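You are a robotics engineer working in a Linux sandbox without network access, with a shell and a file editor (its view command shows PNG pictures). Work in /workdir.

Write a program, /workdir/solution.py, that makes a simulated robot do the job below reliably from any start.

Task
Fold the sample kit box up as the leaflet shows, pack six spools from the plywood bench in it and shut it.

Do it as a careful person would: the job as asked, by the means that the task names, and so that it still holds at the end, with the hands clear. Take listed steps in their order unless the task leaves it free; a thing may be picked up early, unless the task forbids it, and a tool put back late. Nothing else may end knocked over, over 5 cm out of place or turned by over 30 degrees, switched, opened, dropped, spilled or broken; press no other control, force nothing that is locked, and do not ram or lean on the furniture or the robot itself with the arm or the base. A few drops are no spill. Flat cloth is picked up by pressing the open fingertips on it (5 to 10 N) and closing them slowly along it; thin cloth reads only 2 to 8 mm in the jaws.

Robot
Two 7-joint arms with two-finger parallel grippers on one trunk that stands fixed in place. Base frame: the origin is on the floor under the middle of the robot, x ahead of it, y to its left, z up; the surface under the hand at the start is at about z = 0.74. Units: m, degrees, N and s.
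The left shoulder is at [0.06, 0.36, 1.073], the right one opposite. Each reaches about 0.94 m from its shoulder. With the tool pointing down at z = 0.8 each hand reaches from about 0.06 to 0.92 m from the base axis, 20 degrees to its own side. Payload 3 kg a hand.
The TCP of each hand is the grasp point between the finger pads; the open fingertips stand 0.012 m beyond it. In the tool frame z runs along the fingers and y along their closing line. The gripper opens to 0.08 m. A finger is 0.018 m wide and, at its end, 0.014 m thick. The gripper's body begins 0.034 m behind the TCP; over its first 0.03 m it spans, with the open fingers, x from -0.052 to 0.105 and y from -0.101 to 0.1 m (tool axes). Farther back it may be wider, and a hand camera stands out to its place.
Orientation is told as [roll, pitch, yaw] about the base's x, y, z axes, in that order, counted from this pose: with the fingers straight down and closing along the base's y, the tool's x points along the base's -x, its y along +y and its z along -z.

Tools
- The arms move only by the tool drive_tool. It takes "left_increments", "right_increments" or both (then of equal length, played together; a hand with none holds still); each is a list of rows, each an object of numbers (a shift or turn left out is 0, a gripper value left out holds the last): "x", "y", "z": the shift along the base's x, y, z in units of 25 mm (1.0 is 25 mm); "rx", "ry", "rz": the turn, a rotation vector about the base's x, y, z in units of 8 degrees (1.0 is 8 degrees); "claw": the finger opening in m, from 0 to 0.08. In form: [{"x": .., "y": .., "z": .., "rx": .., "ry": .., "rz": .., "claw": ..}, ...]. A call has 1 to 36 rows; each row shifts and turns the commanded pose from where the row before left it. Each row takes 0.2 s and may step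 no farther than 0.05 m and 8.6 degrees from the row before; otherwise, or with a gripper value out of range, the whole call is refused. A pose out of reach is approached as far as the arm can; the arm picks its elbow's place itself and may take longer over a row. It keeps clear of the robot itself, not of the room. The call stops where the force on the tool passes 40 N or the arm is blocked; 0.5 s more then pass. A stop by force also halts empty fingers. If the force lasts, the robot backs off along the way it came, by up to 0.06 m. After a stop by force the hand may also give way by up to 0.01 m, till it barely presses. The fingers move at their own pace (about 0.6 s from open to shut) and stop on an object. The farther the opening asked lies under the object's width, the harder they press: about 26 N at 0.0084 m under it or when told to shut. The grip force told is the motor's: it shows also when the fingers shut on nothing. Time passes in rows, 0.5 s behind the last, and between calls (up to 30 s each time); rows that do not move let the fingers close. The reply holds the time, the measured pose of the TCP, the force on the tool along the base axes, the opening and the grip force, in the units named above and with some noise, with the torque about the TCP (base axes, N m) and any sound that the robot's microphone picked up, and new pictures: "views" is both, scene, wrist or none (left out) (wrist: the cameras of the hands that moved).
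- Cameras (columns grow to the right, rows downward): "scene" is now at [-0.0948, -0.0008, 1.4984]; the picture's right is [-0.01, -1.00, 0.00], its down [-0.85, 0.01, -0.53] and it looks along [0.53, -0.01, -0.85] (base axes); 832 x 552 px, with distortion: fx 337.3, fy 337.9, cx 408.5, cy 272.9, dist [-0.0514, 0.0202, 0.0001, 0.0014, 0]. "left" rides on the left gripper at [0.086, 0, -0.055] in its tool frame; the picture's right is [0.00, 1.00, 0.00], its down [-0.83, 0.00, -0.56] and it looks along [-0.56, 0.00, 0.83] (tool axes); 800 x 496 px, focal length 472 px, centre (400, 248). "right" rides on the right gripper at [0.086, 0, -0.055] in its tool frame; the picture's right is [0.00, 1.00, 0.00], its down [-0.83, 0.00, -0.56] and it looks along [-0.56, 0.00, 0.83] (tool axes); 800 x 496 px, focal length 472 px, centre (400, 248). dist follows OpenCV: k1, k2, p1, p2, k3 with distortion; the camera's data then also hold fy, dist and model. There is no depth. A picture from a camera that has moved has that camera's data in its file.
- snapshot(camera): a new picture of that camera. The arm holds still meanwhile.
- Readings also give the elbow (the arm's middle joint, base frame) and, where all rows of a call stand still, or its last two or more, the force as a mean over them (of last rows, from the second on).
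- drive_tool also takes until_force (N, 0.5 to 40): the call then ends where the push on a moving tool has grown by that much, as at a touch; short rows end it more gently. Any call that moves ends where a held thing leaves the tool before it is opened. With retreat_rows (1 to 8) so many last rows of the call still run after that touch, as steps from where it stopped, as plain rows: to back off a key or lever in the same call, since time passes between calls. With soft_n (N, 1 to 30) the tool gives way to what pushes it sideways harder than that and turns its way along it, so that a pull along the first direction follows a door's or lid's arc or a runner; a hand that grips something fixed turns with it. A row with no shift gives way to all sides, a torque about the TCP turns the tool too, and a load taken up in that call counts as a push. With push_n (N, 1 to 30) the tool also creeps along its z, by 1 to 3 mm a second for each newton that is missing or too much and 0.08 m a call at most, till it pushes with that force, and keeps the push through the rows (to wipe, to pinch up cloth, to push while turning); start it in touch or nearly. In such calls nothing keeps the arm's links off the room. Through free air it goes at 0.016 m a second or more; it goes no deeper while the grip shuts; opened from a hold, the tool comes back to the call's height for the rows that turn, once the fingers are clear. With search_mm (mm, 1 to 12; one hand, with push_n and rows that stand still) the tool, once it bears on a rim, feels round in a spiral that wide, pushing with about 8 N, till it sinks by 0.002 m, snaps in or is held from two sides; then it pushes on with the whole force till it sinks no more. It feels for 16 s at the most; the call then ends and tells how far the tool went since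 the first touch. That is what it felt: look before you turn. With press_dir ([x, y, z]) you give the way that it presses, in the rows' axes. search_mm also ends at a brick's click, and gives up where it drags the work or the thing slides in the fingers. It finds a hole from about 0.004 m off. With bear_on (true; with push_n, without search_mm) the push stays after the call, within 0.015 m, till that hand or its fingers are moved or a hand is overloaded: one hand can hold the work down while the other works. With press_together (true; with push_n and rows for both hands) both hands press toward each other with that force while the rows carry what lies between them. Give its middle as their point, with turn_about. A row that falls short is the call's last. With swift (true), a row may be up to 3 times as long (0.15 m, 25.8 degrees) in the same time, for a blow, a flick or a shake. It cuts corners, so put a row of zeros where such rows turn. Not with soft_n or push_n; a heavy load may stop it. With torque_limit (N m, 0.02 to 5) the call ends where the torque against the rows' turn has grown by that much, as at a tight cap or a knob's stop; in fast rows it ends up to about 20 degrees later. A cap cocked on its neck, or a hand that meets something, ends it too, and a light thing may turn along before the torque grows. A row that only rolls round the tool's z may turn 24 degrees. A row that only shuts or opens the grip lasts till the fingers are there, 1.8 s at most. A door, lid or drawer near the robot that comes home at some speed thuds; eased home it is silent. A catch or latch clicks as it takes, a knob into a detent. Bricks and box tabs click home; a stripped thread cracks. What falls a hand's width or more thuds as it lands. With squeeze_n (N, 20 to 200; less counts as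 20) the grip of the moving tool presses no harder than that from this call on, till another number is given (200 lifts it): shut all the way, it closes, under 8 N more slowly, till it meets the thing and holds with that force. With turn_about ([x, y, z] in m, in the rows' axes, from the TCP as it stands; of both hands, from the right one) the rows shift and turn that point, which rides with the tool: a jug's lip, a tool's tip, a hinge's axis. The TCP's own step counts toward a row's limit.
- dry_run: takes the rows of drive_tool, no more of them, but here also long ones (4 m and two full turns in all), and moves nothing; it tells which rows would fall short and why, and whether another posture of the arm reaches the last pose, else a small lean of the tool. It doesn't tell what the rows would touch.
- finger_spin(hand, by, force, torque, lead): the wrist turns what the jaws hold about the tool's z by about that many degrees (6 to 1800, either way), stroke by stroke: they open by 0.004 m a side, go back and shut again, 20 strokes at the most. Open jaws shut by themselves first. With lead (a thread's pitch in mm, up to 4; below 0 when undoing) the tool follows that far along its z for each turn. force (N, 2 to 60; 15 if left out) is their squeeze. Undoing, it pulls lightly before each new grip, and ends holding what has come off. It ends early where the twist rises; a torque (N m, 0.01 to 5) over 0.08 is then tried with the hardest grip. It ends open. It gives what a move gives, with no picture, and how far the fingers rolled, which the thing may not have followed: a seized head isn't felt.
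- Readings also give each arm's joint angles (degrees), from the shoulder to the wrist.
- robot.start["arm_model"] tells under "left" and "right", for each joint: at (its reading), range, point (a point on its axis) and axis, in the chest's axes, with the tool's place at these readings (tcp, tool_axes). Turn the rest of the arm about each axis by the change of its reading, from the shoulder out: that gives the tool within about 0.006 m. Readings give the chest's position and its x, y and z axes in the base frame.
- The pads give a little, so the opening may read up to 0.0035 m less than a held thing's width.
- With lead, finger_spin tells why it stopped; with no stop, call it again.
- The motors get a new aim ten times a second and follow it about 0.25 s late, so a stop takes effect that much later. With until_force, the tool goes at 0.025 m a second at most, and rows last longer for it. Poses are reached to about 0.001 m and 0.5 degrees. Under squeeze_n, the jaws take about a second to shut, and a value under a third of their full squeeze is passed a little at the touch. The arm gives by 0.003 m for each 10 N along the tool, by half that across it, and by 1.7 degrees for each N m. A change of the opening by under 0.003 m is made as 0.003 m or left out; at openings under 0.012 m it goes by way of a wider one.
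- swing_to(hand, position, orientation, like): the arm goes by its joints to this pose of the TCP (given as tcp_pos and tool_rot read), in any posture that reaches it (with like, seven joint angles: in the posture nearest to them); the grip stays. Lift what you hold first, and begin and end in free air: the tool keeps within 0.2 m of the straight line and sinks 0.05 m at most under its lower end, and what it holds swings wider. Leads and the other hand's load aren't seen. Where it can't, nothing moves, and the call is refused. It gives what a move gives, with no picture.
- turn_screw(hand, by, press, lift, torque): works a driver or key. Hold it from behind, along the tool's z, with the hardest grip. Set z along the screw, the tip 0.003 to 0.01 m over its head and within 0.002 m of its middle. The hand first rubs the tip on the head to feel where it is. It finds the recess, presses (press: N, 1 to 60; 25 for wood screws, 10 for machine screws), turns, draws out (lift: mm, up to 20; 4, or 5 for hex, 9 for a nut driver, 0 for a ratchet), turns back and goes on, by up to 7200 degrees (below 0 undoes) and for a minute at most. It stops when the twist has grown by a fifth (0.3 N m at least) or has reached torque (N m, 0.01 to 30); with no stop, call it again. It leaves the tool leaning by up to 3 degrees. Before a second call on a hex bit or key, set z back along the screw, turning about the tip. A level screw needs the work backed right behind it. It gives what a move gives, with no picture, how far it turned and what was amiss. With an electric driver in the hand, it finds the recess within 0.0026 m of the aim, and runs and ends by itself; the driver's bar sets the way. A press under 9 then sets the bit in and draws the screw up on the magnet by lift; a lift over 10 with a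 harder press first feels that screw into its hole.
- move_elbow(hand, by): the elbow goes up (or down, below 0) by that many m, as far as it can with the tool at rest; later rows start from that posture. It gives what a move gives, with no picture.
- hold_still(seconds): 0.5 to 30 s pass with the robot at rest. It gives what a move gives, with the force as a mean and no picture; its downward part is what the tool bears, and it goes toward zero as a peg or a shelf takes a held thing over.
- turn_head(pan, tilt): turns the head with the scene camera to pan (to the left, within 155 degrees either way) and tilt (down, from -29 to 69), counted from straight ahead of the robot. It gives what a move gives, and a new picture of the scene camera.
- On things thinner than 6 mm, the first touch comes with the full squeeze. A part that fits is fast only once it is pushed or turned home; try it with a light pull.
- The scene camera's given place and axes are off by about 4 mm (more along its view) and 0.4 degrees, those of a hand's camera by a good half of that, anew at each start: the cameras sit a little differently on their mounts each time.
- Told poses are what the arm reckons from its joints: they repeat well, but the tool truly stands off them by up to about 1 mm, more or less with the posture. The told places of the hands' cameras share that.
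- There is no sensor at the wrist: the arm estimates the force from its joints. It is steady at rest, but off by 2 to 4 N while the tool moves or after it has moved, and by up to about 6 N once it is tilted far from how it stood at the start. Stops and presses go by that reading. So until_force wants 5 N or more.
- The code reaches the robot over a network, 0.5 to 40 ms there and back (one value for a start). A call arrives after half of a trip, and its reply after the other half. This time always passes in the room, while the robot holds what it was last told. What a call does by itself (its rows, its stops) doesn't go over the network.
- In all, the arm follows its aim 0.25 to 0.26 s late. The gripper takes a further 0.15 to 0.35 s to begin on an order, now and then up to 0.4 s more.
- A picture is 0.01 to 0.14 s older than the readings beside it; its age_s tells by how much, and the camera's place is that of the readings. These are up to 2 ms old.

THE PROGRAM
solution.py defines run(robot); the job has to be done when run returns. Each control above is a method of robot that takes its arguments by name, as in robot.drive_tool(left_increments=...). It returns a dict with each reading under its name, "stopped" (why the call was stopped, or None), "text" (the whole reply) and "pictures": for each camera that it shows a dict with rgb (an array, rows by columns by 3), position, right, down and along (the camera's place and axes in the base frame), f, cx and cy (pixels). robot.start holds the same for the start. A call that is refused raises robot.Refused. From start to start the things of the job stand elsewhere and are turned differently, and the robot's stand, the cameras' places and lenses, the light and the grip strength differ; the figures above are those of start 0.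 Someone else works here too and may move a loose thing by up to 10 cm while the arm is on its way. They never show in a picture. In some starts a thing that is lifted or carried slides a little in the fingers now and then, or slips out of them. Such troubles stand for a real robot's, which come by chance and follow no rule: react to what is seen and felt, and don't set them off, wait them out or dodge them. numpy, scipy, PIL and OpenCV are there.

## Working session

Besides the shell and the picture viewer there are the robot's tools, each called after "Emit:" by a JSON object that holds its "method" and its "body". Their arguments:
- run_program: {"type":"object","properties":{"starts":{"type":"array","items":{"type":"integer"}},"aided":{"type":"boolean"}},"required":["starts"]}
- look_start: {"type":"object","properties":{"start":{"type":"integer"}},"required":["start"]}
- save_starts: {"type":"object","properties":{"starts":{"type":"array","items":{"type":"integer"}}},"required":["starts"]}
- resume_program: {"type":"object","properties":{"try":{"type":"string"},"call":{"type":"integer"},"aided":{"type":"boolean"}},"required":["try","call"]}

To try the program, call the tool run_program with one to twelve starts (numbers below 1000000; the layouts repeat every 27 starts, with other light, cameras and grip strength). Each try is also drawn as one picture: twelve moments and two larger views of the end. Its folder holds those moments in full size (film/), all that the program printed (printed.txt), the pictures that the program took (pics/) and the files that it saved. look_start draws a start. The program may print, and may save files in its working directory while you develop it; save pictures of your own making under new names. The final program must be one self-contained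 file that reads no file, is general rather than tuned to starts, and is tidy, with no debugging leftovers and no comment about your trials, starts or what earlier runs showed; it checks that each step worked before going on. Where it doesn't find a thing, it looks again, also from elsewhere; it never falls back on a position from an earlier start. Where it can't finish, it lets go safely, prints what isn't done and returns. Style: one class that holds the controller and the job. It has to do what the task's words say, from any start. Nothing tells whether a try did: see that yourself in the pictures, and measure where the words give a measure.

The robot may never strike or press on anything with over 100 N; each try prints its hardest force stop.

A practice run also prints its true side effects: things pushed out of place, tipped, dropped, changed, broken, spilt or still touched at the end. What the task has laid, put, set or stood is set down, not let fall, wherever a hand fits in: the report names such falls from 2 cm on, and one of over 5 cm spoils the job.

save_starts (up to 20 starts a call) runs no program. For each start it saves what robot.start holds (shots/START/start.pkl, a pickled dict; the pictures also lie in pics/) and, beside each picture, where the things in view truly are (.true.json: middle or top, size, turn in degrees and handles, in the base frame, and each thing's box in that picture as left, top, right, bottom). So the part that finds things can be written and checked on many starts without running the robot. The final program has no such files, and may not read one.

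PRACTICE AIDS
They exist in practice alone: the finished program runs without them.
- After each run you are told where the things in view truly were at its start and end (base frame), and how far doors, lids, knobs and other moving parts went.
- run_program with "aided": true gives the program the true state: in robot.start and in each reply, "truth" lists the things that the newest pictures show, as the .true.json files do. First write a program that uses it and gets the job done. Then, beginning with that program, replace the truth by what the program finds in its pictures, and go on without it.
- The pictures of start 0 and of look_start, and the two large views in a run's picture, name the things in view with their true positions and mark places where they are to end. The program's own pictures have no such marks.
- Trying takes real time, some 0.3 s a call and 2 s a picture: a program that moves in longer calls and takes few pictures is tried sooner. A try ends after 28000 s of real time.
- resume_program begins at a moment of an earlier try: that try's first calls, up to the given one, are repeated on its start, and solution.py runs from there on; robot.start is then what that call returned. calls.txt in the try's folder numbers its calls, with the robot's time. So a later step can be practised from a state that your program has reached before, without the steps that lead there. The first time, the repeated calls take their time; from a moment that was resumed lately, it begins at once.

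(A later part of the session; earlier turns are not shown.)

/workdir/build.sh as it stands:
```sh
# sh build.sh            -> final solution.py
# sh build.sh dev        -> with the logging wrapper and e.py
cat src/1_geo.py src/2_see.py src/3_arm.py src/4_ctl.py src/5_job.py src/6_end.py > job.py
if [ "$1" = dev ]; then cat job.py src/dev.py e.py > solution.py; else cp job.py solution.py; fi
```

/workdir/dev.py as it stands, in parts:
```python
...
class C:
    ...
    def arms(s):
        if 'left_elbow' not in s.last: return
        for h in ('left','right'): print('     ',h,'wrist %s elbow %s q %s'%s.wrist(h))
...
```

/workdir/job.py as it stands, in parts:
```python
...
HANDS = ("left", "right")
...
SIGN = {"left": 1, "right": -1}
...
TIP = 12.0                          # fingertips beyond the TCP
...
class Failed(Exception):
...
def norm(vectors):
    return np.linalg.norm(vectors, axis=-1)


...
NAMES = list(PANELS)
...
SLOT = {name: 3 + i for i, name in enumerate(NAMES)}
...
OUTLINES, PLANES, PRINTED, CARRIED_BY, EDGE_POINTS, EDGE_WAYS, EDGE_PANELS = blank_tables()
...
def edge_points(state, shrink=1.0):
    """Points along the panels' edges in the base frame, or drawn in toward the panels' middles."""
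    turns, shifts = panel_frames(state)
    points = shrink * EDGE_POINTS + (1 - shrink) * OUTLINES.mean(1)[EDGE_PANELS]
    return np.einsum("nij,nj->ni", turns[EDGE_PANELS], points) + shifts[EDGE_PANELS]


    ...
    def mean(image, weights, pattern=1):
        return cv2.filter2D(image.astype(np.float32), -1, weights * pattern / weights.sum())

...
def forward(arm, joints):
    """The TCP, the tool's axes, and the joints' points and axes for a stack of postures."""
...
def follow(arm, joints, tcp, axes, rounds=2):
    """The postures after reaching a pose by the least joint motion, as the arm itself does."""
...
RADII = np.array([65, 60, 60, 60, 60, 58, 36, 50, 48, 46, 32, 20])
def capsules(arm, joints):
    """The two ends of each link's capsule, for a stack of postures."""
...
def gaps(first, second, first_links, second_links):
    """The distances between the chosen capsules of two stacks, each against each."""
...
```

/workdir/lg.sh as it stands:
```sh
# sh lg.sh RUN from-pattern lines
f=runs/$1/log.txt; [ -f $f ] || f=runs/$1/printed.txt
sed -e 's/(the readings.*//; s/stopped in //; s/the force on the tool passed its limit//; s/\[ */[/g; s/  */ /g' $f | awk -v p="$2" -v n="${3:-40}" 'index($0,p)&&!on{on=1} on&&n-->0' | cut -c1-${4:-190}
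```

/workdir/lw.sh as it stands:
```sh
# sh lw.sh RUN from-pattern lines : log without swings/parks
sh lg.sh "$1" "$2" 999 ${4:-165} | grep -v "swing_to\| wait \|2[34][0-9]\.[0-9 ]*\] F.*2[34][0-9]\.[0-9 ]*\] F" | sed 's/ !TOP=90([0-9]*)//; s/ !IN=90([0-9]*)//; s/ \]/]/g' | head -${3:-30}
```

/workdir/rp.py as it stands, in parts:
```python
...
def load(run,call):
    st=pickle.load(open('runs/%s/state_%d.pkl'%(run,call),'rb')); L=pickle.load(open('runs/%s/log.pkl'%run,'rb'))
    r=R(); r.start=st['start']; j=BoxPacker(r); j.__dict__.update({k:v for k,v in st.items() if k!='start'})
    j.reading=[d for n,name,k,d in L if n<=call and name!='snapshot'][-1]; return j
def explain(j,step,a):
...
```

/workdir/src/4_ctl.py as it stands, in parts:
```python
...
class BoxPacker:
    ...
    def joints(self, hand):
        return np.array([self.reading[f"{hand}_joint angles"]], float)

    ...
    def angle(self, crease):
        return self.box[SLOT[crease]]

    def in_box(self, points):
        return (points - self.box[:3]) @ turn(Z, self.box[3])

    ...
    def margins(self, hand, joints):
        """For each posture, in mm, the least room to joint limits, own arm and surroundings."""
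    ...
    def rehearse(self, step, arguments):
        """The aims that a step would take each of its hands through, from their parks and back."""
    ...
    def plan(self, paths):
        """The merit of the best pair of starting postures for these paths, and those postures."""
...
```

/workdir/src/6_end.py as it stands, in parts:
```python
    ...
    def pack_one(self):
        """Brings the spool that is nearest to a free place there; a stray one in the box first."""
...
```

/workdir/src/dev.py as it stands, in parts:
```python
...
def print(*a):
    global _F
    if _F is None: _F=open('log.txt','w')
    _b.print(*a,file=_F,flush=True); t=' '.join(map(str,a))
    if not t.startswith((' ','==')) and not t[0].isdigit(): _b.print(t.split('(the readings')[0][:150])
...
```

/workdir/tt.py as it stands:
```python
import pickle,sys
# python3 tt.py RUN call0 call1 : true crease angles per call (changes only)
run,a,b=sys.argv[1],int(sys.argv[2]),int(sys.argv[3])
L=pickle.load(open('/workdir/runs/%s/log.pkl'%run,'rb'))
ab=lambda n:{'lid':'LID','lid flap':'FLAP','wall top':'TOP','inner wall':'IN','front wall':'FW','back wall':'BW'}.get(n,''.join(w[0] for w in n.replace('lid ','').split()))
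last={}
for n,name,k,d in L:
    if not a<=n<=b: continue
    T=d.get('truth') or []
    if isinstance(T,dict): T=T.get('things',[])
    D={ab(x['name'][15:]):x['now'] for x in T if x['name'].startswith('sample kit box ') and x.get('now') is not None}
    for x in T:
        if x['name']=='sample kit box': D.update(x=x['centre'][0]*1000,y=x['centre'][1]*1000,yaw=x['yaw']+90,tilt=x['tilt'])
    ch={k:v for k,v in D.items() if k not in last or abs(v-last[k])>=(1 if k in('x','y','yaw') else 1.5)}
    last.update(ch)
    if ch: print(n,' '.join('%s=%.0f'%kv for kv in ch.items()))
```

```bash
cd /workdir && cat >> rp.py <<'E'
def arms_gap(j,step,a,n=6):
    paths=j.rehearse(step,a); m,post=j.plan(paths); L={}; M={}
    for h,path in paths.items():
        q=post[h][None]; L[h]=[]; M[h]=[]
        for p,Rr in path:
            q=follow(j.arms[h],q,p,Rr); mm,l=j.margins(h,q); L[h].append(l[0]); M[h].append(np.r_[mm[:,0],30-10*norm(forward(j.arms[h],q)[0][0]-p)])
    g=gaps(np.array(L['left']),np.array(L['right']),slice(5,None),slice(5,None)); g[...,-2:,-2:]=1e9
    print(a,'merit %.0f'%m,{h:np.min(M[h],0) for h in HANDS},post)
    for i in np.argsort(g.min((1,2)))[:n]:
        k=np.unravel_index(g[i].argmin(),g[i].shape); print('   row',i,'/',len(g),'gap %.0f'%g[i].min(),np.add(k,5),*[j.in_box(paths[h][i][0]+TIP*paths[h][i][1][:,2]) for h in HANDS])
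E
cat > tmp/q.py <<'E'
from rp import *
j=load('053_start2',126); j.box[SLOT['front wall']]=0
for h in HANDS: arms_gap(j,j.roll_front,(h,0,0),4)
L=pickle.load(open('runs/053_start2/log.pkl','rb'))
for n,name,k,d in L:
    if n in (144,146,149,150,151):
        j.reading=d; g=gaps(capsules(j.arms['left'],j.joints('left')),capsules(j.arms['right'],j.joints('right')),slice(5,None),slice(5,None))[0]; g[-2:,-2:]=999
        print(n,g.min().round(),np.add(np.unravel_index(g.argmin(),g.shape),5),j.joints('left'),j.joints('right'),[l for l in d['text'].split('\n') if 'reach' in l])
E
sh build.sh dev; PYTHONPATH=.:$PYTHONPATH python3 tmp/q.py
```

```text
('left', 0, 0) merit -5 {'left': array([ 95., 152.,  67., 290., 206.,  95.,  29.]), 'right': array([118., 200.,  51., 156., 183., 486.,  29.])} {'left': array([-23.,  -5.,  51., 135.,   6.,  48., -49.]), 'right': array([-80.,  12.,  83., 126., -17.,  81.,  -4.])}
   row 52 / 68 gap 20 [10  7] [-65.  45.  90.] [50. -8. -3.]
   row 48 / 68 gap 34 [10  7] [-62.  50.  73.] [50. -8. -3.]
   row 53 / 68 gap 39 [10  7] [-65.  45.  90.] [50. -8. 22.]
   row 51 / 68 gap 40 [10  7] [-65.  45.  64.] [50. -8. -3.]
('right', 0, 0) merit -9 {'left': array([ 83., 232.,  51., 160., 213.,  15.,  30.]), 'right': array([ 17.,  24.,  67., 255., 358., 531.,  24.])} {'left': array([-48.,  29.,  77., 119.,  -7.,  74.,  52.]), 'right': array([ 109.,   34., -113.,  144.,   38.,   57., -138.])}
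   row 43 / 65 gap 16 [6 6] [50.  8. -3.] [-59. -50.  18.]
   row 42 / 65 gap 19 [6 6] [50.  8. -3.] [-56. -50.  29.]
   row 44 / 65 gap 26 [6 6] [50.  8. -3.] [-62. -50.  32.]
   row 41 / 65 gap 26 [6 6] [50.  8. -3.] [-56. -50.  41.]
144 43.0 [9 6] [[ 13.  37.  34. 124. -44.  19.   7.]] [[-17.  58.  47. 101. -37.  71.  31.]] []
146 44.0 [ 9 11] [[ 16.  42.  29. 121. -49.  16.  11.]] [[-17.  57.  47. 101. -37.  71.  31.]] []
149 48.0 [ 9 11] [[ 18.  42.  28. 122. -49.  15.  11.]] [[-17.  58.  47. 101. -37.  71.  31.]] []
150 44.0 [10  7] [[ 11.  34.  37. 125. -42.  20.   6.]] [[-17.  57.  47. 101. -37.  71.  31.]] ['left hand out of reach, approached as far as the arm can: row 7 (row 7: the arm would meet the other arm; short by 0.004 m and 0.0 degrees)']
151 43.0 [10  7] [[ 11.  34.  37. 125. -42.  20.   6.]] [[-17.  57.  47. 101. -37.  71.  31.]] ['left hand out of reach, approached as far as the arm can: row 8 (row 8: the arm would meet the other arm; short by 0.007 m and 0.0 degrees)']
```

```bash
cd /workdir && cat > tmp/q.py <<'E'
from rp import *
import glob,collections
ok=collections.defaultdict(list); bad=[]
for f in sorted(glob.glob('runs/05[23]_*/log.pkl')+glob.glob('runs/04[458]_*/log.pkl')):
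    run=f.split('/')[1]
    try: j=load(run,17)
    except Exception as e: continue
    for n,name,k,d in pickle.load(open(f,'rb')):
        if name!='drive_tool': continue
        j.reading=d; g=gaps(capsules(j.arms['left'],j.joints('left')),capsules(j.arms['right'],j.joints('right')),slice(5,None),slice(5,None))[0]; g[-2:,-2:]=999
        if 'other arm' in d['text']: bad.append((run,n,g.min().round(),np.add(np.unravel_index(g.argmin(),g.shape),5)))
        else:
            for a,b in zip(*np.where(g<55)): ok[tuple(sorted((int(a)+5,int(b)+5)))].append(round(g[a,b]))
for k in sorted(ok): print(k,len(ok[k]),sorted(ok[k])[:14])
print(bad)
E
PYTHONPATH=.:$PYTHONPATH python3 tmp/q.py
```

```text
(5, 6) 4 [39, 54, 54, 54]
(5, 7) 1 [45]
(5, 9) 1 [53]
(6, 6) 39 [17, 23, 24, 25, 35, 36, 36, 37, 42, 43, 45, 45, 46, 46]
(6, 7) 63 [18, 20, 22, 25, 31, 31, 33, 35, 36, 39, 40, 40, 40, 40]
(6, 8) 2 [42, 50]
(6, 9) 39 [4, 18, 34, 40, 40, 40, 43, 43, 45, 45, 46, 46, 46, 46]
(6, 10) 30 [31, 36, 37, 43, 44, 46, 47, 48, 50, 50, 50, 51, 51, 52]
(6, 11) 1 [50]
(7, 7) 26 [27, 30, 38, 41, 42, 43, 44, 48, 50, 50, 50, 50, 51, 51]
(7, 8) 1 [45]
(7, 9) 24 [10, 24, 39, 42, 45, 45, 46, 48, 49, 49, 50, 50, 51, 51]
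(7, 10) 50 [30, 34, 34, 38, 42, 44, 45, 46, 46, 46, 48, 48, 48, 48]
(7, 11) 1 [45]
(9, 10) 397 [31, 34, 34, 35, 35, 35, 35, 36, 36, 36, 36, 36, 36, 36]
(9, 11) 254 [29, 30, 30, 30, 31, 31, 31, 32, 32, 32, 37, 38, 38, 39]
[('045_start3', 508, np.float64(72.0), array([11,  9])), ('045_start3', 510, np.float64(82.0), array([11,  9])), ('045_start3', 512, np.float64(98.0), array([11,  9])), ('045_start3', 514, np.float64(123.0), array([11,  9])), ('052_start11', 107, np.float64(5.0), array([6, 9])), ('053_start2', 150, np.float64(44.0), array([10,  7])), ('053_start2', 151, np.float64(43.0), array([10,  7]))]
```

```bash
cd /workdir && grep -h "move_spool" runs/053_start{0,1,2,6,9,11,13}/log.txt | cut -c1-170 | awk '!s[$0]++' | sed 's/\.0//g' | head -60; sh lw.sh 053_start9 "no way there" 8 200
```

```text
  move_spool['right', [346, -219, 763], [-23, -52, 27], 45, 45, 0] merits[25]
  move_spool['left', [489, 174, 763], [27, 52, 27], -105, -135, 0] merits[25]
  move_spool['left', [517, 86, 763], [27, 52, 27], -180, -135, 0] merits[25]
  move_spool['left', [398, 245, 764], [-23, 52, 27], -45, -45, 0] merits[25]
  move_spool['right', [401, -181, 764], [-23, -52, 27], 45, 45, 0] merits[25]
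  move_spool['left', [659, 256, 764], [27, 52, 27], -135, -135, 0] merits[25]
  move_spool['right', [699, -166, 764], [27, -52, 27], -45, -45, 0] merits[25]
  move_spool['left', [578, 324, 764], [27, 0, 27], -45, -45, 0] merits[25]
  move_spool['right', [484, -288, 764], [-23, 0, 27], 45, 45, 0] merits[25]
  move_spool['left', [405, 47, 765], [-23, 52, 27], -45, -45, 0] merits[25]
  move_spool['right', [465, -331, 765], [-23, -52, 27], 45, 45, 0] merits[25]
  move_spool['left', [572, 105, 765], [27, 52, 27], -135, -135, 0] merits[25]
  move_spool['right', [599, -390, 765], [27, -52, 27], -45, -45, 0] merits[25]
  move_spool['right', [393, -405, 765], [-23, 0, 27], 45, 45, 0] merits[25]
  move_spool['left', [486, 164, 765], [27, 0, 27], -45, -45, 0] merits[25]
  move_spool['left', [362, 209, 763], [27, 52, 27], -15, 45, 0] merits[25]
  move_spool['left', [269, 188, 763], [-23, 52, 27], -60, -45, 14] merits[0, 0, 0, 25]
  move_spool['right', [263, -222, 763], [-23, -52, 27], 45, 45, 14] merits[-23, -23, -23, 15]
  move_spool['left', [443, 194, 763], [27, -52, 27], -90, -45, 0] merits[25]
  move_spool['right', [520, -242, 763], [27, 0, 27], 45, 45, 0] merits[25]
  move_spool['right', [439, -326, 763], [-23, 0, 27], 45, 45, 0] merits[25]
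  move_spool['right', [580, -304, 763], [27, 0, 27], 45, 45, 0] merits[25]
  move_spool['right', [353, -284, 764], [-23, -52, 27], 45, 45, 0] merits[21]
  move_spool['right', [461, -311, 764], [27, -52, 27], -45, -45, 0] merits[25]
  move_spool['left', [508, 130, 764], [27, 52, 27], -135, -135, 0] merits[25]
  move_spool['left', [384, 146, 764], [-23, 52, 27], -45, -45, 0] merits[25]
  move_spool['left', [308, 125, 764], [-23, 0, 27], -45, -45, 0] merits[25]
  move_spool['right', [340, -370, 764], [-23, 0, 27], 45, 45, 14] merits[9, 9, 8, 25]
  move_spool['left', [409, 124, 764], [27, 52, 27], -135, -135, 0] merits[25]
  move_spool['left', [282, 121, 764], [-23, 52, 27], -45, -45, 0] merits[25]
  move_spool['right', [322, -329, 764], [-23, -52, 27], 45, 45, 14] merits[-6, -6, -6, 21]
  move_spool['right', [480, -369, 764], [27, -52, 27], -45, -45, 0] merits[25]
  move_spool['left', [506, 114, 764], [27, 0, 27], -60, -45, 0] merits[25]
  move_spool['right', [416, -450, 764], [-23, 0, 27], 45, 45, 0] merits[25]
  move_spool['left', [398, 216, 762], [-23, 52, 27], -45, -45, 0] merits[25]
  move_spool['right', [483, -187, 762], [27, -52, 27], 45, -45, 0] merits[25]
  move_spool['left', [553, 234, 762], [27, 52, 27], -135, -135, 0] merits[25]
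  move_spool['left', [552, 237, 762], [27, 52, 27], -135, -135, 0] merits[25]
  move_spool['left', [464, 187, 762], [27, 52, 27], -120, -135, 0] merits[25]
  move_spool['left', [475, 293, 762], [-23, -52, 27], -45, -45, 0] merits[25]
  move_spool['right', [640, -218, 762], [27, 0, 27], 45, 45, 0] merits[25]
  move_spool['right', [508, -294, 762], [-23, 0, 27], 45, 45, 0] merits[25]
packing spool 6: it found no way there; nothing moved
 fit@414 ok*** 907/1135 [448.1 -113.7 740. 1.8] err[1.1 -0.7 0.8] t0 BW=35(?)[45/55] LID=3(?)[48/52]
 spools 6 err[0.9 1.8 0.9 1.3 3.7 1.6] true 6 tilts [0, 0, 0, 0, 0, 0]
packing spool 6: it found no way there; nothing moved
 fit@421 ok*** 916/1150 [448.1 -113.8 740. 1.8] err[1.1 -0.8 0.8] t0 BW=35(?)[44/56] LID=3(3)[48/52]
 spools 6 err[1. 1.8 0.8 1.2 3.8 2.3] true 6 tilts [0, 0, 0, 0, 0, 0]
packing spool 6: it found no way there; nothing moved
 fit@428 ok*** 935/1152 [448. -113.6 740. 1.8] err[1. -0.6 0.8] t0 BW=35(?)[43/55] LID=3(?)[49/52]
```

```bash
cd /workdir && sh lg.sh 053_start9 "== packing spool 5" 40 175 | cut -c1-175 | head -42; cat > tmp/q.py <<'E'
from rp import *
L=pickle.load(open('runs/053_start9/log.pkl','rb'))
import glob
print(sorted(int(f.split('_')[-1][:-4]) for f in glob.glob('runs/053_start9/state*')))
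E
PYTHONPATH=.:$PYTHONPATH python3 tmp/q.py
```

```text
== packing spool 5 (call 367, t660)
 move_spool['left', [308.0, 125.0, 764.0], [-23.0, 0.0, 27.0], -45, -45, 0] merits[25]
373 t672 L[-132.3 243.3 100.4] F[-1 1 0] o58.0 R[12.1 -320.5 238.1] F[1 3 -1] o80.0 
375 t673 L[-131.6 244.5 37.9] F[-1 1 0] o58.0 
376 t674 L[-131.3 244.9 11. ] F[-1 1 1] o58.0 
377 t676 L[-131.3 244.7 11.1] F[-1 1 1] o0.0 
packing spool 5: the spool is not in the grip
378 t680 L[-131.8 245.2 62.8] F[-1 1 0] o10.0 
379 t682 L[30.8 249.2 238.4] F[-2 2 0] o10.0 R[13.9 -249.9 238. ] F[4 2 -2] o80.0 
382 t687 L[29.7 249.1 237.9] F[0 0 0] o80.0 R[13.5 -250.2 237.7] F[1 2 -3] o80.0 
 fit@385 ok*** 922/1133 [448. -113.5 740. 1.8] err[1. -0.5 0.8] t0 BW=36(?)[45/55] LID=3(?)[49/52]
 move_spool['right', [340.0, -370.0, 764.0], [-23.0, 0.0, 27.0], 45, 45, 14] merits[9, 9, 8, 25]
391 t701 L[31.9 319.2 238.1] F[-1 1 0] o80.0 R[-117. -253.1 100.9] F[1 2 0] o58.0 
393 t702 R[-115.9 -253.2 37.4] F[1 4 -1] o58.0 
394 t704 R[-116.2 -253.1 11.2] F[2 4 0] o58.0 
395 t706 R[-116.2 -253.1 11.2] F[2 4 0] o43.0 
396 t708 R[-23. -135.6 61.8] F[1 3 -2] o43.0 
398 t711 R[-23. -0. 76.8] F[-1 2 -1] o43.0 
399 t714 R[-22.6 -0.7 14.3] F[3 3 0] o43.0 STOP row 14 (right hand): the force on the tool changed by as much as was asked; the commanded pose now lies on the row's line, as f
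400 t717 R[-23.4 0.2 125. ] F[2 2 -1] o49.0 
401 t719 L[29.8 249.8 237.9] F[-1 1 -1] o80.0 R[11.5 -251.9 238.4] F[0 4 -1] o49.0 
404 t724 L[30.4 248.9 238.1] F[-2 1 0] o80.0 R[13.6 -250.3 237.9] F[2 4 -1] o80.0 
 fit@407 ok*** 924/1155 [448.1 -113.7 740. 1.8] err[1.1 -0.7 0.8] t0 BW=35(?)[47/55] LID=3(3)[48/52]
 spools 6 err[0.9 1.8 0.9 0.7 3.7 1.6] true 6 tilts [0, 0, 0, 0, 0, 0]
== packing spool 6 (call 407, t724)
 REFUSED swing_to it found no way there; nothing moved
packing spool 6: it found no way there; nothing moved
411 t732 L[29.7 249.1 238. ] F[-1 0 0] o80.0 R[13.7 -250.2 237.9] F[2 3 1] o80.0 
 fit@414 ok*** 907/1135 [448.1 -113.7 740. 1.8] err[1.1 -0.7 0.8] t0 BW=35(?)[45/55] LID=3(?)[48/52]
 spools 6 err[0.9 1.8 0.9 1.3 3.7 1.6] true 6 tilts [0, 0, 0, 0, 0, 0]
 REFUSED swing_to it found no way there; nothing moved
packing spool 6: it found no way there; nothing moved
418 t739 L[29.8 249.1 237.9] F[0 0 0] o80.0 R[13.7 -250.3 237.9] F[4 1 -1] o80.0 
 fit@421 ok*** 916/1150 [448.1 -113.8 740. 1.8] err[1.1 -0.8 0.8] t0 BW=35(?)[44/56] LID=3(3)[48/52]
 spools 6 err[1. 1.8 0.8 1.2 3.8 2.3] true 6 tilts [0, 0, 0, 0, 0, 0]
 REFUSED swing_to it found no way there; nothing moved
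packing spool 6: it found no way there; nothing moved
425 t746 L[29.7 249.6 238.2] F[0 1 1] o80.0 R[13.6 -250.1 237.9] F[3 0 0] o80.0 
 fit@428 ok*** 935/1152 [448. -113.6 740. 1.8] err[1. -0.6 0.8] t0 BW=35(?)[43/55] LID=3(?)[49/52]
 spools 6 err[1.1 1.7 1. 0.6 3.6 1.5] true 6 tilts [0, 0, 0, 0, 0, 0]
[17, 47, 76, 102, 131, 166, 185, 207, 236, 285, 307, 329, 348, 367, 407, 463]
```

```bash
cd /workdir && cat > tmp/q.py <<'E'
from rp import *
j=load('053_start9',407)
def spy(step,variants):
    for a in list(variants)[:4]: explain(j,step,a)
j.perform=spy
j.pack_one()
print(j.arms['left']['limits'].T, j.parks)
E
PYTHONPATH=.:$PYTHONPATH python3 tmp/q.py | cut -c1-230 | head -24; sed -n 405,412p runs/053_start9/calls.txt; grep -c REFUSED runs/05*/log.txt | grep -v ":0"; grep -h "miss" runs/053*/log.txt | cut -c1-150 | head
```

```text
('left', array([296., 190., 764.]), array([27.,  0., 27.]), -45, -45, 0) merit 15
  left now [ 144.   19. -117.  141.   33.   49.  -85.] -> [ 118.   68. -103.  134.   66.   84.  -60.] swing [array([74.]), array([58.]), array([56.])]
      [ 118.   68. -103.  134.   66.   84.  -60.] [15. 19. 80. 99. 99. 99. 30.] swing 74
      [-62. -68.  77. 134.  65.  83. -60.] [15. 19. 80. 99. 99. 99. 30.] swing 6
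      [-54. -41.  78. 137.  46.  63. -48.] [11. 14. 80. 99. 99. 99. 29.] swing 7
      [ 50.  -8. -22. 140.  -4.  47. -12.] [-7. 35. 81. 99. 99. 99. -3.] swing 36
      [ 15.  -8.  14. 140.   2.  47. -16.] [-7. 31. 81. 99. 99. 99. -3.] swing 36
  right now [ 131.   24. -134.  148.   31.   54. -118.] -> [ 105.   53. -109.  146.   54.   70.  -87.] swing [array([67.]), array([58.]), array([55.])]
      [ -6. -17.   5. 150.   2.  47. -49.] [68. 99. 99. 99. 99. 99. 30.] swing 22
      [  94.   82. -108.  143.   71.   94.  -98.] [48. 99. 99. 99. 99. 99. 30.] swing 81
      [-106.   54.  109.  146.  -54.   70.   -7.] [82. 94. 99. 99. 32. 99. 30.] swing -6
      [ 73. -51. -70. 146. -52.  68.  -8.] [81. 96. 99. 99. 40. 99. 30.] swing 43
      [-79. -62.  72. 145.  60.  77. -91.] [84. 99. 99. 99. 99. 99. 30.] swing 13
('left', array([296., 190., 764.]), array([27.,  0., 27.]), -135, -135, 0) merit 15
  left now [ 144.   19. -117.  141.   33.   49.  -85.] -> [ 117.   73. -103.  134.   69.   88. -152.] swing [array([76.]), array([58.]), array([56.])]
      [ 117.   73. -103.  134.   69.   88. -152.] [15. 19. 80. 99. 99. 99. 30.] swing 76
      [ -63.  -73.   77.  134.   69.   87. -152.] [15. 19. 80. 99. 99. 99. 30.] swing 7
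      [ -55.  -45.   79.  136.   49.   65. -140.] [12. 15. 80. 99. 99. 99. 30.] swing 7
      [ 127.   39. -102.  137.   44.   61. -137.] [10. 14. 80. 99. 99. 99. 29.] swing 61
      [  50.   -8.  -21.  140.   -4.   47. -102.] [-7. 36. 81. 99. 99. 99. -2.] swing 36
  right now [ 131.   24. -134.  148.   31.   54. -118.] -> [ 105.   53. -109.  146.   54.   70.  -87.] swing [array([67.]), array([58.]), array([55.])]
      [ -6. -17.   5. 150.   2.  47. -49.] [68. 99. 99. 99. 99. 99. 30.] swing 22
      [  94.   82. -108.  143.   71.   94.  -98.] [48. 99. 99. 99. 99. 99. 30.] swing 81
      [-106.   54.  109.  146.  -54.   70.   -7.] [82. 94. 99. 99. 32. 99. 30.] swing -6
405 723.9 s snapshot
406 724.0 s snapshot
407 724.1 s snapshot
408 728.7 s swing_to
409 730.8 s swing_to
410 731.6 s drive_tool
411 731.6 s snapshot
412 731.7 s snapshot
runs/053_start9/log.txt:8
168 t300 swing_to L[ 93.6 231.3 243.4] F[4 0 2] o79.7 miss11 
254 t469 swing_to L[112.8 225.4 243.1] F[3 2 2] o80.0 miss8 
409 t718 swing_to L[ 28.4 238.9 244.1] F[-3  4  2] o80.2 miss6 
127 t237 swing_to R[  33.4 -261.7  239.1] F[-1  0 -1] o80.1 miss8 
229 t435 swing_to L[113.3 226.6 248.9] F[-2 -4 -1] o79.8 miss11 
250 t485 swing_to L[109.5 231.2 241. ] F[-2 -1 -1] o79.8 miss20 
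252 t489 swing_to R[  52.6 -256.1  238.6] F[ 0  1 -1] o70.3 miss6 
297 t572 swing_to L[121.6 228.4 242.4] F[-1 -2  0] o79.8 miss10 
299 t576 swing_to R[  60.4 -258.2  238.8] F[-1 -1  0] o70.0 miss6 
419 t776 swing_to R[  62.  -258.   238.5] F[-1  0  1] o49.0 miss6 
```

```bash
cd /workdir && cat > tmp/q.py <<'E'
from rp import *
j=load('053_start9',407)
L=pickle.load(open('runs/053_start9/log.pkl','rb'))
for n,name,k,d in L:
    if 407<n<419 and name!='snapshot': print(n,name,k.get('hand'),np.array(k.get('like',[])),np.array(d['left_joint angles']),np.array(d['right_joint angles']))
sw=[]
j.swing=lambda h,t,a,p: (print('swing',h,t,p),j.reading.__setitem__(h+'_joint angles',p.tolist()))
real=j.move_spool
def ms(*a):
    if j.script is None: print(a); raise SystemExit
    real(*a)
j.move_spool=ms
j.pack_one()
E
PYTHONPATH=.:$PYTHONPATH python3 tmp/q.py | cut -c1-230 | head -24
```

```text
408 swing_to left [ 118.   68. -103.  134.   66.   84.  -60.] [ 119.   65. -102.  134.   64.   81.  -59.] [ 131.   24. -134.  148.   31.   54. -118.]
410 swing_to left [ 131.   31. -107.  140.   46.   56.  -94.] [ 131.   31. -106.  140.   46.   56.  -94.] [ 131.   24. -134.  148.   31.   54. -118.]
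411 drive_tool None [] [ 131.   31. -107.  140.   46.   56.  -95.] [ 131.   24. -134.  148.   31.   54. -118.]
415 swing_to left [ 118.   68. -103.  134.   66.   84.  -60.] [ 119.   66. -102.  135.   64.   81.  -59.] [ 131.   24. -134.  148.   31.   54. -118.]
417 swing_to left [ 131.   31. -107.  140.   46.   56.  -94.] [ 131.   31. -106.  140.   46.   56.  -94.] [ 131.   24. -134.  148.   31.   54. -118.]
418 drive_tool None [] [ 131.   31. -107.  140.   46.   56.  -94.] [ 131.   24. -134.  148.   31.   54. -118.]
swing left [470. 136. 990.] [ 118.   68. -103.  134.   66.   84.  -60.]
swing right [ 470. -364.  990.] [ 105.   53. -109.  146.   54.   70.  -87.]
('left', array([296., 190., 764.]), array([27.,  0., 27.]), -45, -45, 0)
```

```bash
cd /workdir && cat > tmp/q.py <<'E'
from rp import *
import glob
j=load('053_start9',407)
def el(h,q):
    l=capsules(j.arms[h],np.array([q],float))[0]; return l[4].mean(0)
print('refused',el('right',[105,53,-109,146,54,70,-87]),'from',el('right',[131,24,-134,148,31,54,-118]))
P=[]
for f in sorted(glob.glob('runs/05[23]_*/log.pkl')+glob.glob('runs/04[458]_*/log.pkl')):
    for n,name,k,d in pickle.load(open(f,'rb')):
        if name=='snapshot': continue
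        if 'body' in d['text']: print(f,n,[l for l in d['text'].split('\n') if 'body' in l][0][:150],d['left_elbow'],d['right_elbow'])
        for h in HANDS:
            e=np.array(d[h+'_elbow'])*1000
            if e[1]*SIGN[h]<170 and e[0]<150: P.append((*(e/20).round()*20,SIGN[h]))
for p in sorted(set(P),key=lambda p:(p[2],abs(p[1]))): print(np.array(p),end=' ')
E
PYTHONPATH=.:$PYTHONPATH python3 tmp/q.py | sed 's/\. */ /g; s/\[ */[/g' | cut -c1-2500
```

```text
refused [74 -112 1285 ] from [55 -264 1385 ]
[-20 -40 1080 -1 ] [20 40 1080 1 ] [140 -40 1100 -1 ] [140 40 1100 1 ] [0 40 1100 1 ] [-20 -40 1100 -1 ] [40 -40 1100 -1 ] [80 40 1100 1 ] [60 40 1100 1 ] [-40 -40 1100 -1 ] [100 -40 1100 -1 ] [-80 60 1100 1 ] [-40 -60 1100 -1 ] [-60 -60 1100 -1 ] [-120 -80 1100 -1 ] [-80 80 1100 1 ] [-120 -100 1100 -1 ] [20 -40 1120 -1 ] [80 -40 1120 -1 ] [140 -40 1120 -1 ] [120 40 1120 1 ] [-0 40 1120 1 ] [60 -40 1120 -1 ] [-20 -40 1120 -1 ] [40 40 1120 1 ] [-40 -60 1120 -1 ] [-60 -60 1120 -1 ] [-60 60 1120 1 ] [-80 -60 1120 -1 ] [-100 80 1120 1 ] [-120 -100 1120 -1 ] [-160 -120 1120 -1 ] [-140 -120 1120 -1 ] [40 40 1140 1 ] [60 40 1140 1 ] [100 40 1140 1 ] [80 -40 1140 -1 ] [120 40 1140 1 ] [100 -40 1140 -1 ] [0 -40 1140 -1 ] [-20 60 1140 1 ] [-80 -60 1140 -1 ] [-60 60 1140 1 ] [-40 -60 1140 -1 ] [-40 60 1140 1 ] [-60 -60 1140 -1 ] [-100 -80 1140 -1 ] [-100 80 1140 1 ] [-80 -80 1140 -1 ] [-140 -120 1140 -1 ] [100 -40 1160 -1 ] [0 40 1160 1 ] [40 -40 1160 -1 ] [20 40 1160 1 ] [60 -40 1160 -1 ] [20 -40 1160 -1 ] [60 40 1160 1 ] [100 -60 1160 -1 ] [-40 60 1160 1 ] [-40 -60 1160 -1 ] [0 60 1160 1 ] [20 -60 1160 -1 ] [-20 -60 1160 -1 ] [0 -60 1160 -1 ] [-80 -80 1160 -1 ] [-100 -80 1160 -1 ] [-60 80 1160 1 ] [-60 -80 1160 -1 ] [-120 -100 1160 -1 ] [-140 -120 1160 -1 ] [40 -40 1180 -1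 ] [-20 60 1180 1 ] [20 60 1180 1 ] [40 -60 1180 -1 ] [100 60 1180 1 ] [60 -60 1180 -1 ] [-40 60 1180 1 ] [-60 60 1180 1 ] [20 -60 1180 -1 ] [140 -60 1180 -1 ] [0 60 1180 1 ] [-40 -80 1180 -1 ] [-80 -80 1180 -1 ] [-80 80 1180 1 ] [-60 80 1180 1 ] [-120 -120 1180 -1 ] [-180 -160 1180 -1 ] [-40 60 1200 1 ] [60 60 1200 1 ] [140 60 1200 1 ] [-0 60 1200 1 ] [20 -60 1200 -1 ] [80 -60 1200 -1 ] [80 60 1200 1 ] [0 -60 1200 -1 ] [40 60 1200 1 ] [-20 60 1200 1 ] [60 -60 1200 -1 ] [100 -60 1200 -1 ] [40 -60 1200 -1 ] [-80 80 1200 1 ] [140 80 1200 1 ] [-0 -80 1200 -1 ] [-60 80 1200 1 ] [-40 -80 1200 -1 ] [-20 80 1200 1 ] [-40 80 1200 1 ] [-80 -100 1200 -1 ] [-100 100 1200 1 ] [-120 -120 1200 -1 ] [-100 -120 1200 -1 ] [40 60 1220 1 ] [40 -60 1220 -1 ] [60 60 1220 1 ] [80 -60 1220 -1 ] [60 -60 1220 -1 ] [-40 -80 1220 -1 ] [40 80 1220 1 ] [80 80 1220 1 ] [60 -80 1220 -1 ] [-20 -80 1220 -1 ] [-20 80 1220 1 ] [140 80 1220 1 ] [120 -80 1220 -1 ] [-40 80 1220 1 ] [20 80 1220 1 ] [-0 80 1220 1 ] [-0 -80 1220 -1 ] [20 -80 1220 -1 ] [40 -80 1220 -1 ] [-80 -100 1220 -1 ] [-60 100 1220 1 ] [-80 100 1220 1 ] [-120 -120 1220 -1 ] [-100 -120 1220 -1 ] [20 -80 1240 -1 ] [-0 80 1240 1 ] [60 80 1240 1 ] [40 80 1240 1 ] [100 -8
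```

View /workdir/runs/053_start5/film/07_391s.png

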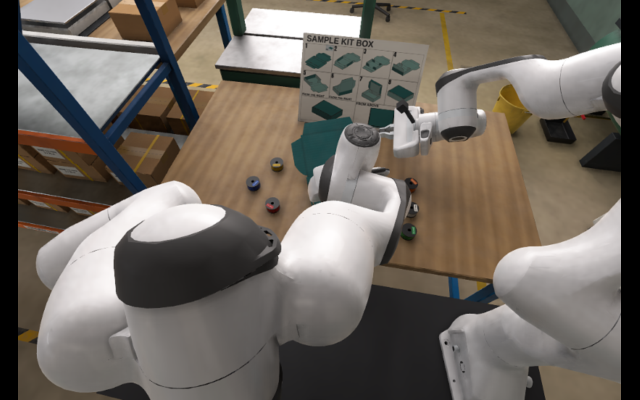

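```bash
cd /workdir && sh lg.sh 053_start6 "[443.0, 194.0" 12 150 | grep -v swing; python3 tt.py 053_start6 290 420 | grep -v "^[0-9]* [xy]=[0-9-]*$" | head -20; cat > tmp/q.py <<'E'
from rp import *
L=pickle.load(open('runs/053_start6/log.pkl','rb'))
import glob
S=sorted(int(f.split('_')[-1][:-4]) for f in glob.glob('runs/053_start6/state*')); print(S)
for s0,s1 in zip(S[9:],S[10:]):
    j=load('053_start6',s0); P=np.concatenate([edge_points(j.box,k) for k in (1,.8,.6,.4,.2)]); N=np.tile(EDGE_PANELS,5)
    for n,name,k,d in L:
        if s0<n<=s1 and name=='drive_tool':
            j.reading=d
            for h in HANDS:
                l=capsules(j.arms[h],j.joints(h))[0]; a=l[:,0][:,None]; v=(l[:,1]-l[:,0])[:,None]; t=np.clip(((P-a)*v).sum(2)/(v*v).sum(2),0,1); g=norm(P-a-v*t[...,None])-RADII[:,None]
                i=np.unravel_index(g.argmin(),g.shape)
                if g.min()<12 and n<420: print(n,h,g.min().round(),i[0],NAMES[N[i[1]]],j.in_box(P[i[1]]),'BW%.0f'%j.angle('back wall'))
E
PYTHONPATH=.:$PYTHONPATH python3 tmp/q.py
```

```text
 move_spool['left', [443.0, 194.0, 763.0], [27.0, -52.0, 27.0], -90, -45, 0] merits[25]
350 t646 L[137. 144.1 101.4] F[0 2 0] o57.8 R[25.4 -340.4 238.4] F[-2 1 0] o79.9 
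352 t647 L[136.9 142.9 38. ] F[-2 2 0] o57.8 
353 t649 L[137. 142.7 11.2] F[-1 2 2] o57.8 
354 t651 L[137. 142.7 11.2] F[-1 1 1] o42.8 
355 t654 L[-23.6 135. 62.4] F[1 2 1] o42.8 
357 t657 L[27.3 -51.9 77.5] F[0 2 -1] o42.8 
358 t661 L[27.3 -52.3 14.1] F[1 1 0] o42.8 STOP row 14 (left hand): the force on the tool changed by as much as was asked; the commanded pose now lies
359 t664 L[-23.3 -51.8 124.9] F[1 3 0] o49.0 
360 t666 L[182.4 207.7 238. ] F[0 1 0] o49.0 R[44.9 -272.6 238.1] F[-2 -1 0] o79.9 
363 t672 L[183.4 207.3 238.1] F[-1 2 -2] o79.9 R[44.5 -272.5 238.4] F[-2 2 0] o79.9 
 fit@366 ok** 1208/1350 [351.5 17.8 739.3 16.1] err[-0.5 0.8 0.1] t0 BW=28(?)[57/60] LID=-1(-1)[128/132]
290 ls=90 lbe=86 lw=86 BW=44 LID=1 IN=91 TOP=88 FW=89 x=352 y=16 yaw=16 tilt=0
292 lfe=90
294 rbe=86
296 FLAP=63 rw=84 rs=89
337 rfe=90
352 BW=33
353 LID=-1 BW=20
355 BW=29
393 x=350 y=18
[17, 44, 73, 96, 125, 177, 200, 223, 255, 283, 305, 325, 347, 366, 400, 419, 519]
352 left -5.0 11 left wing [136.  93. 115.] BW44
353 left -3.0 11 left wing [137.  91.  86.] BW44
354 left -3.0 11 left wing [137.  91.  86.] BW44
```

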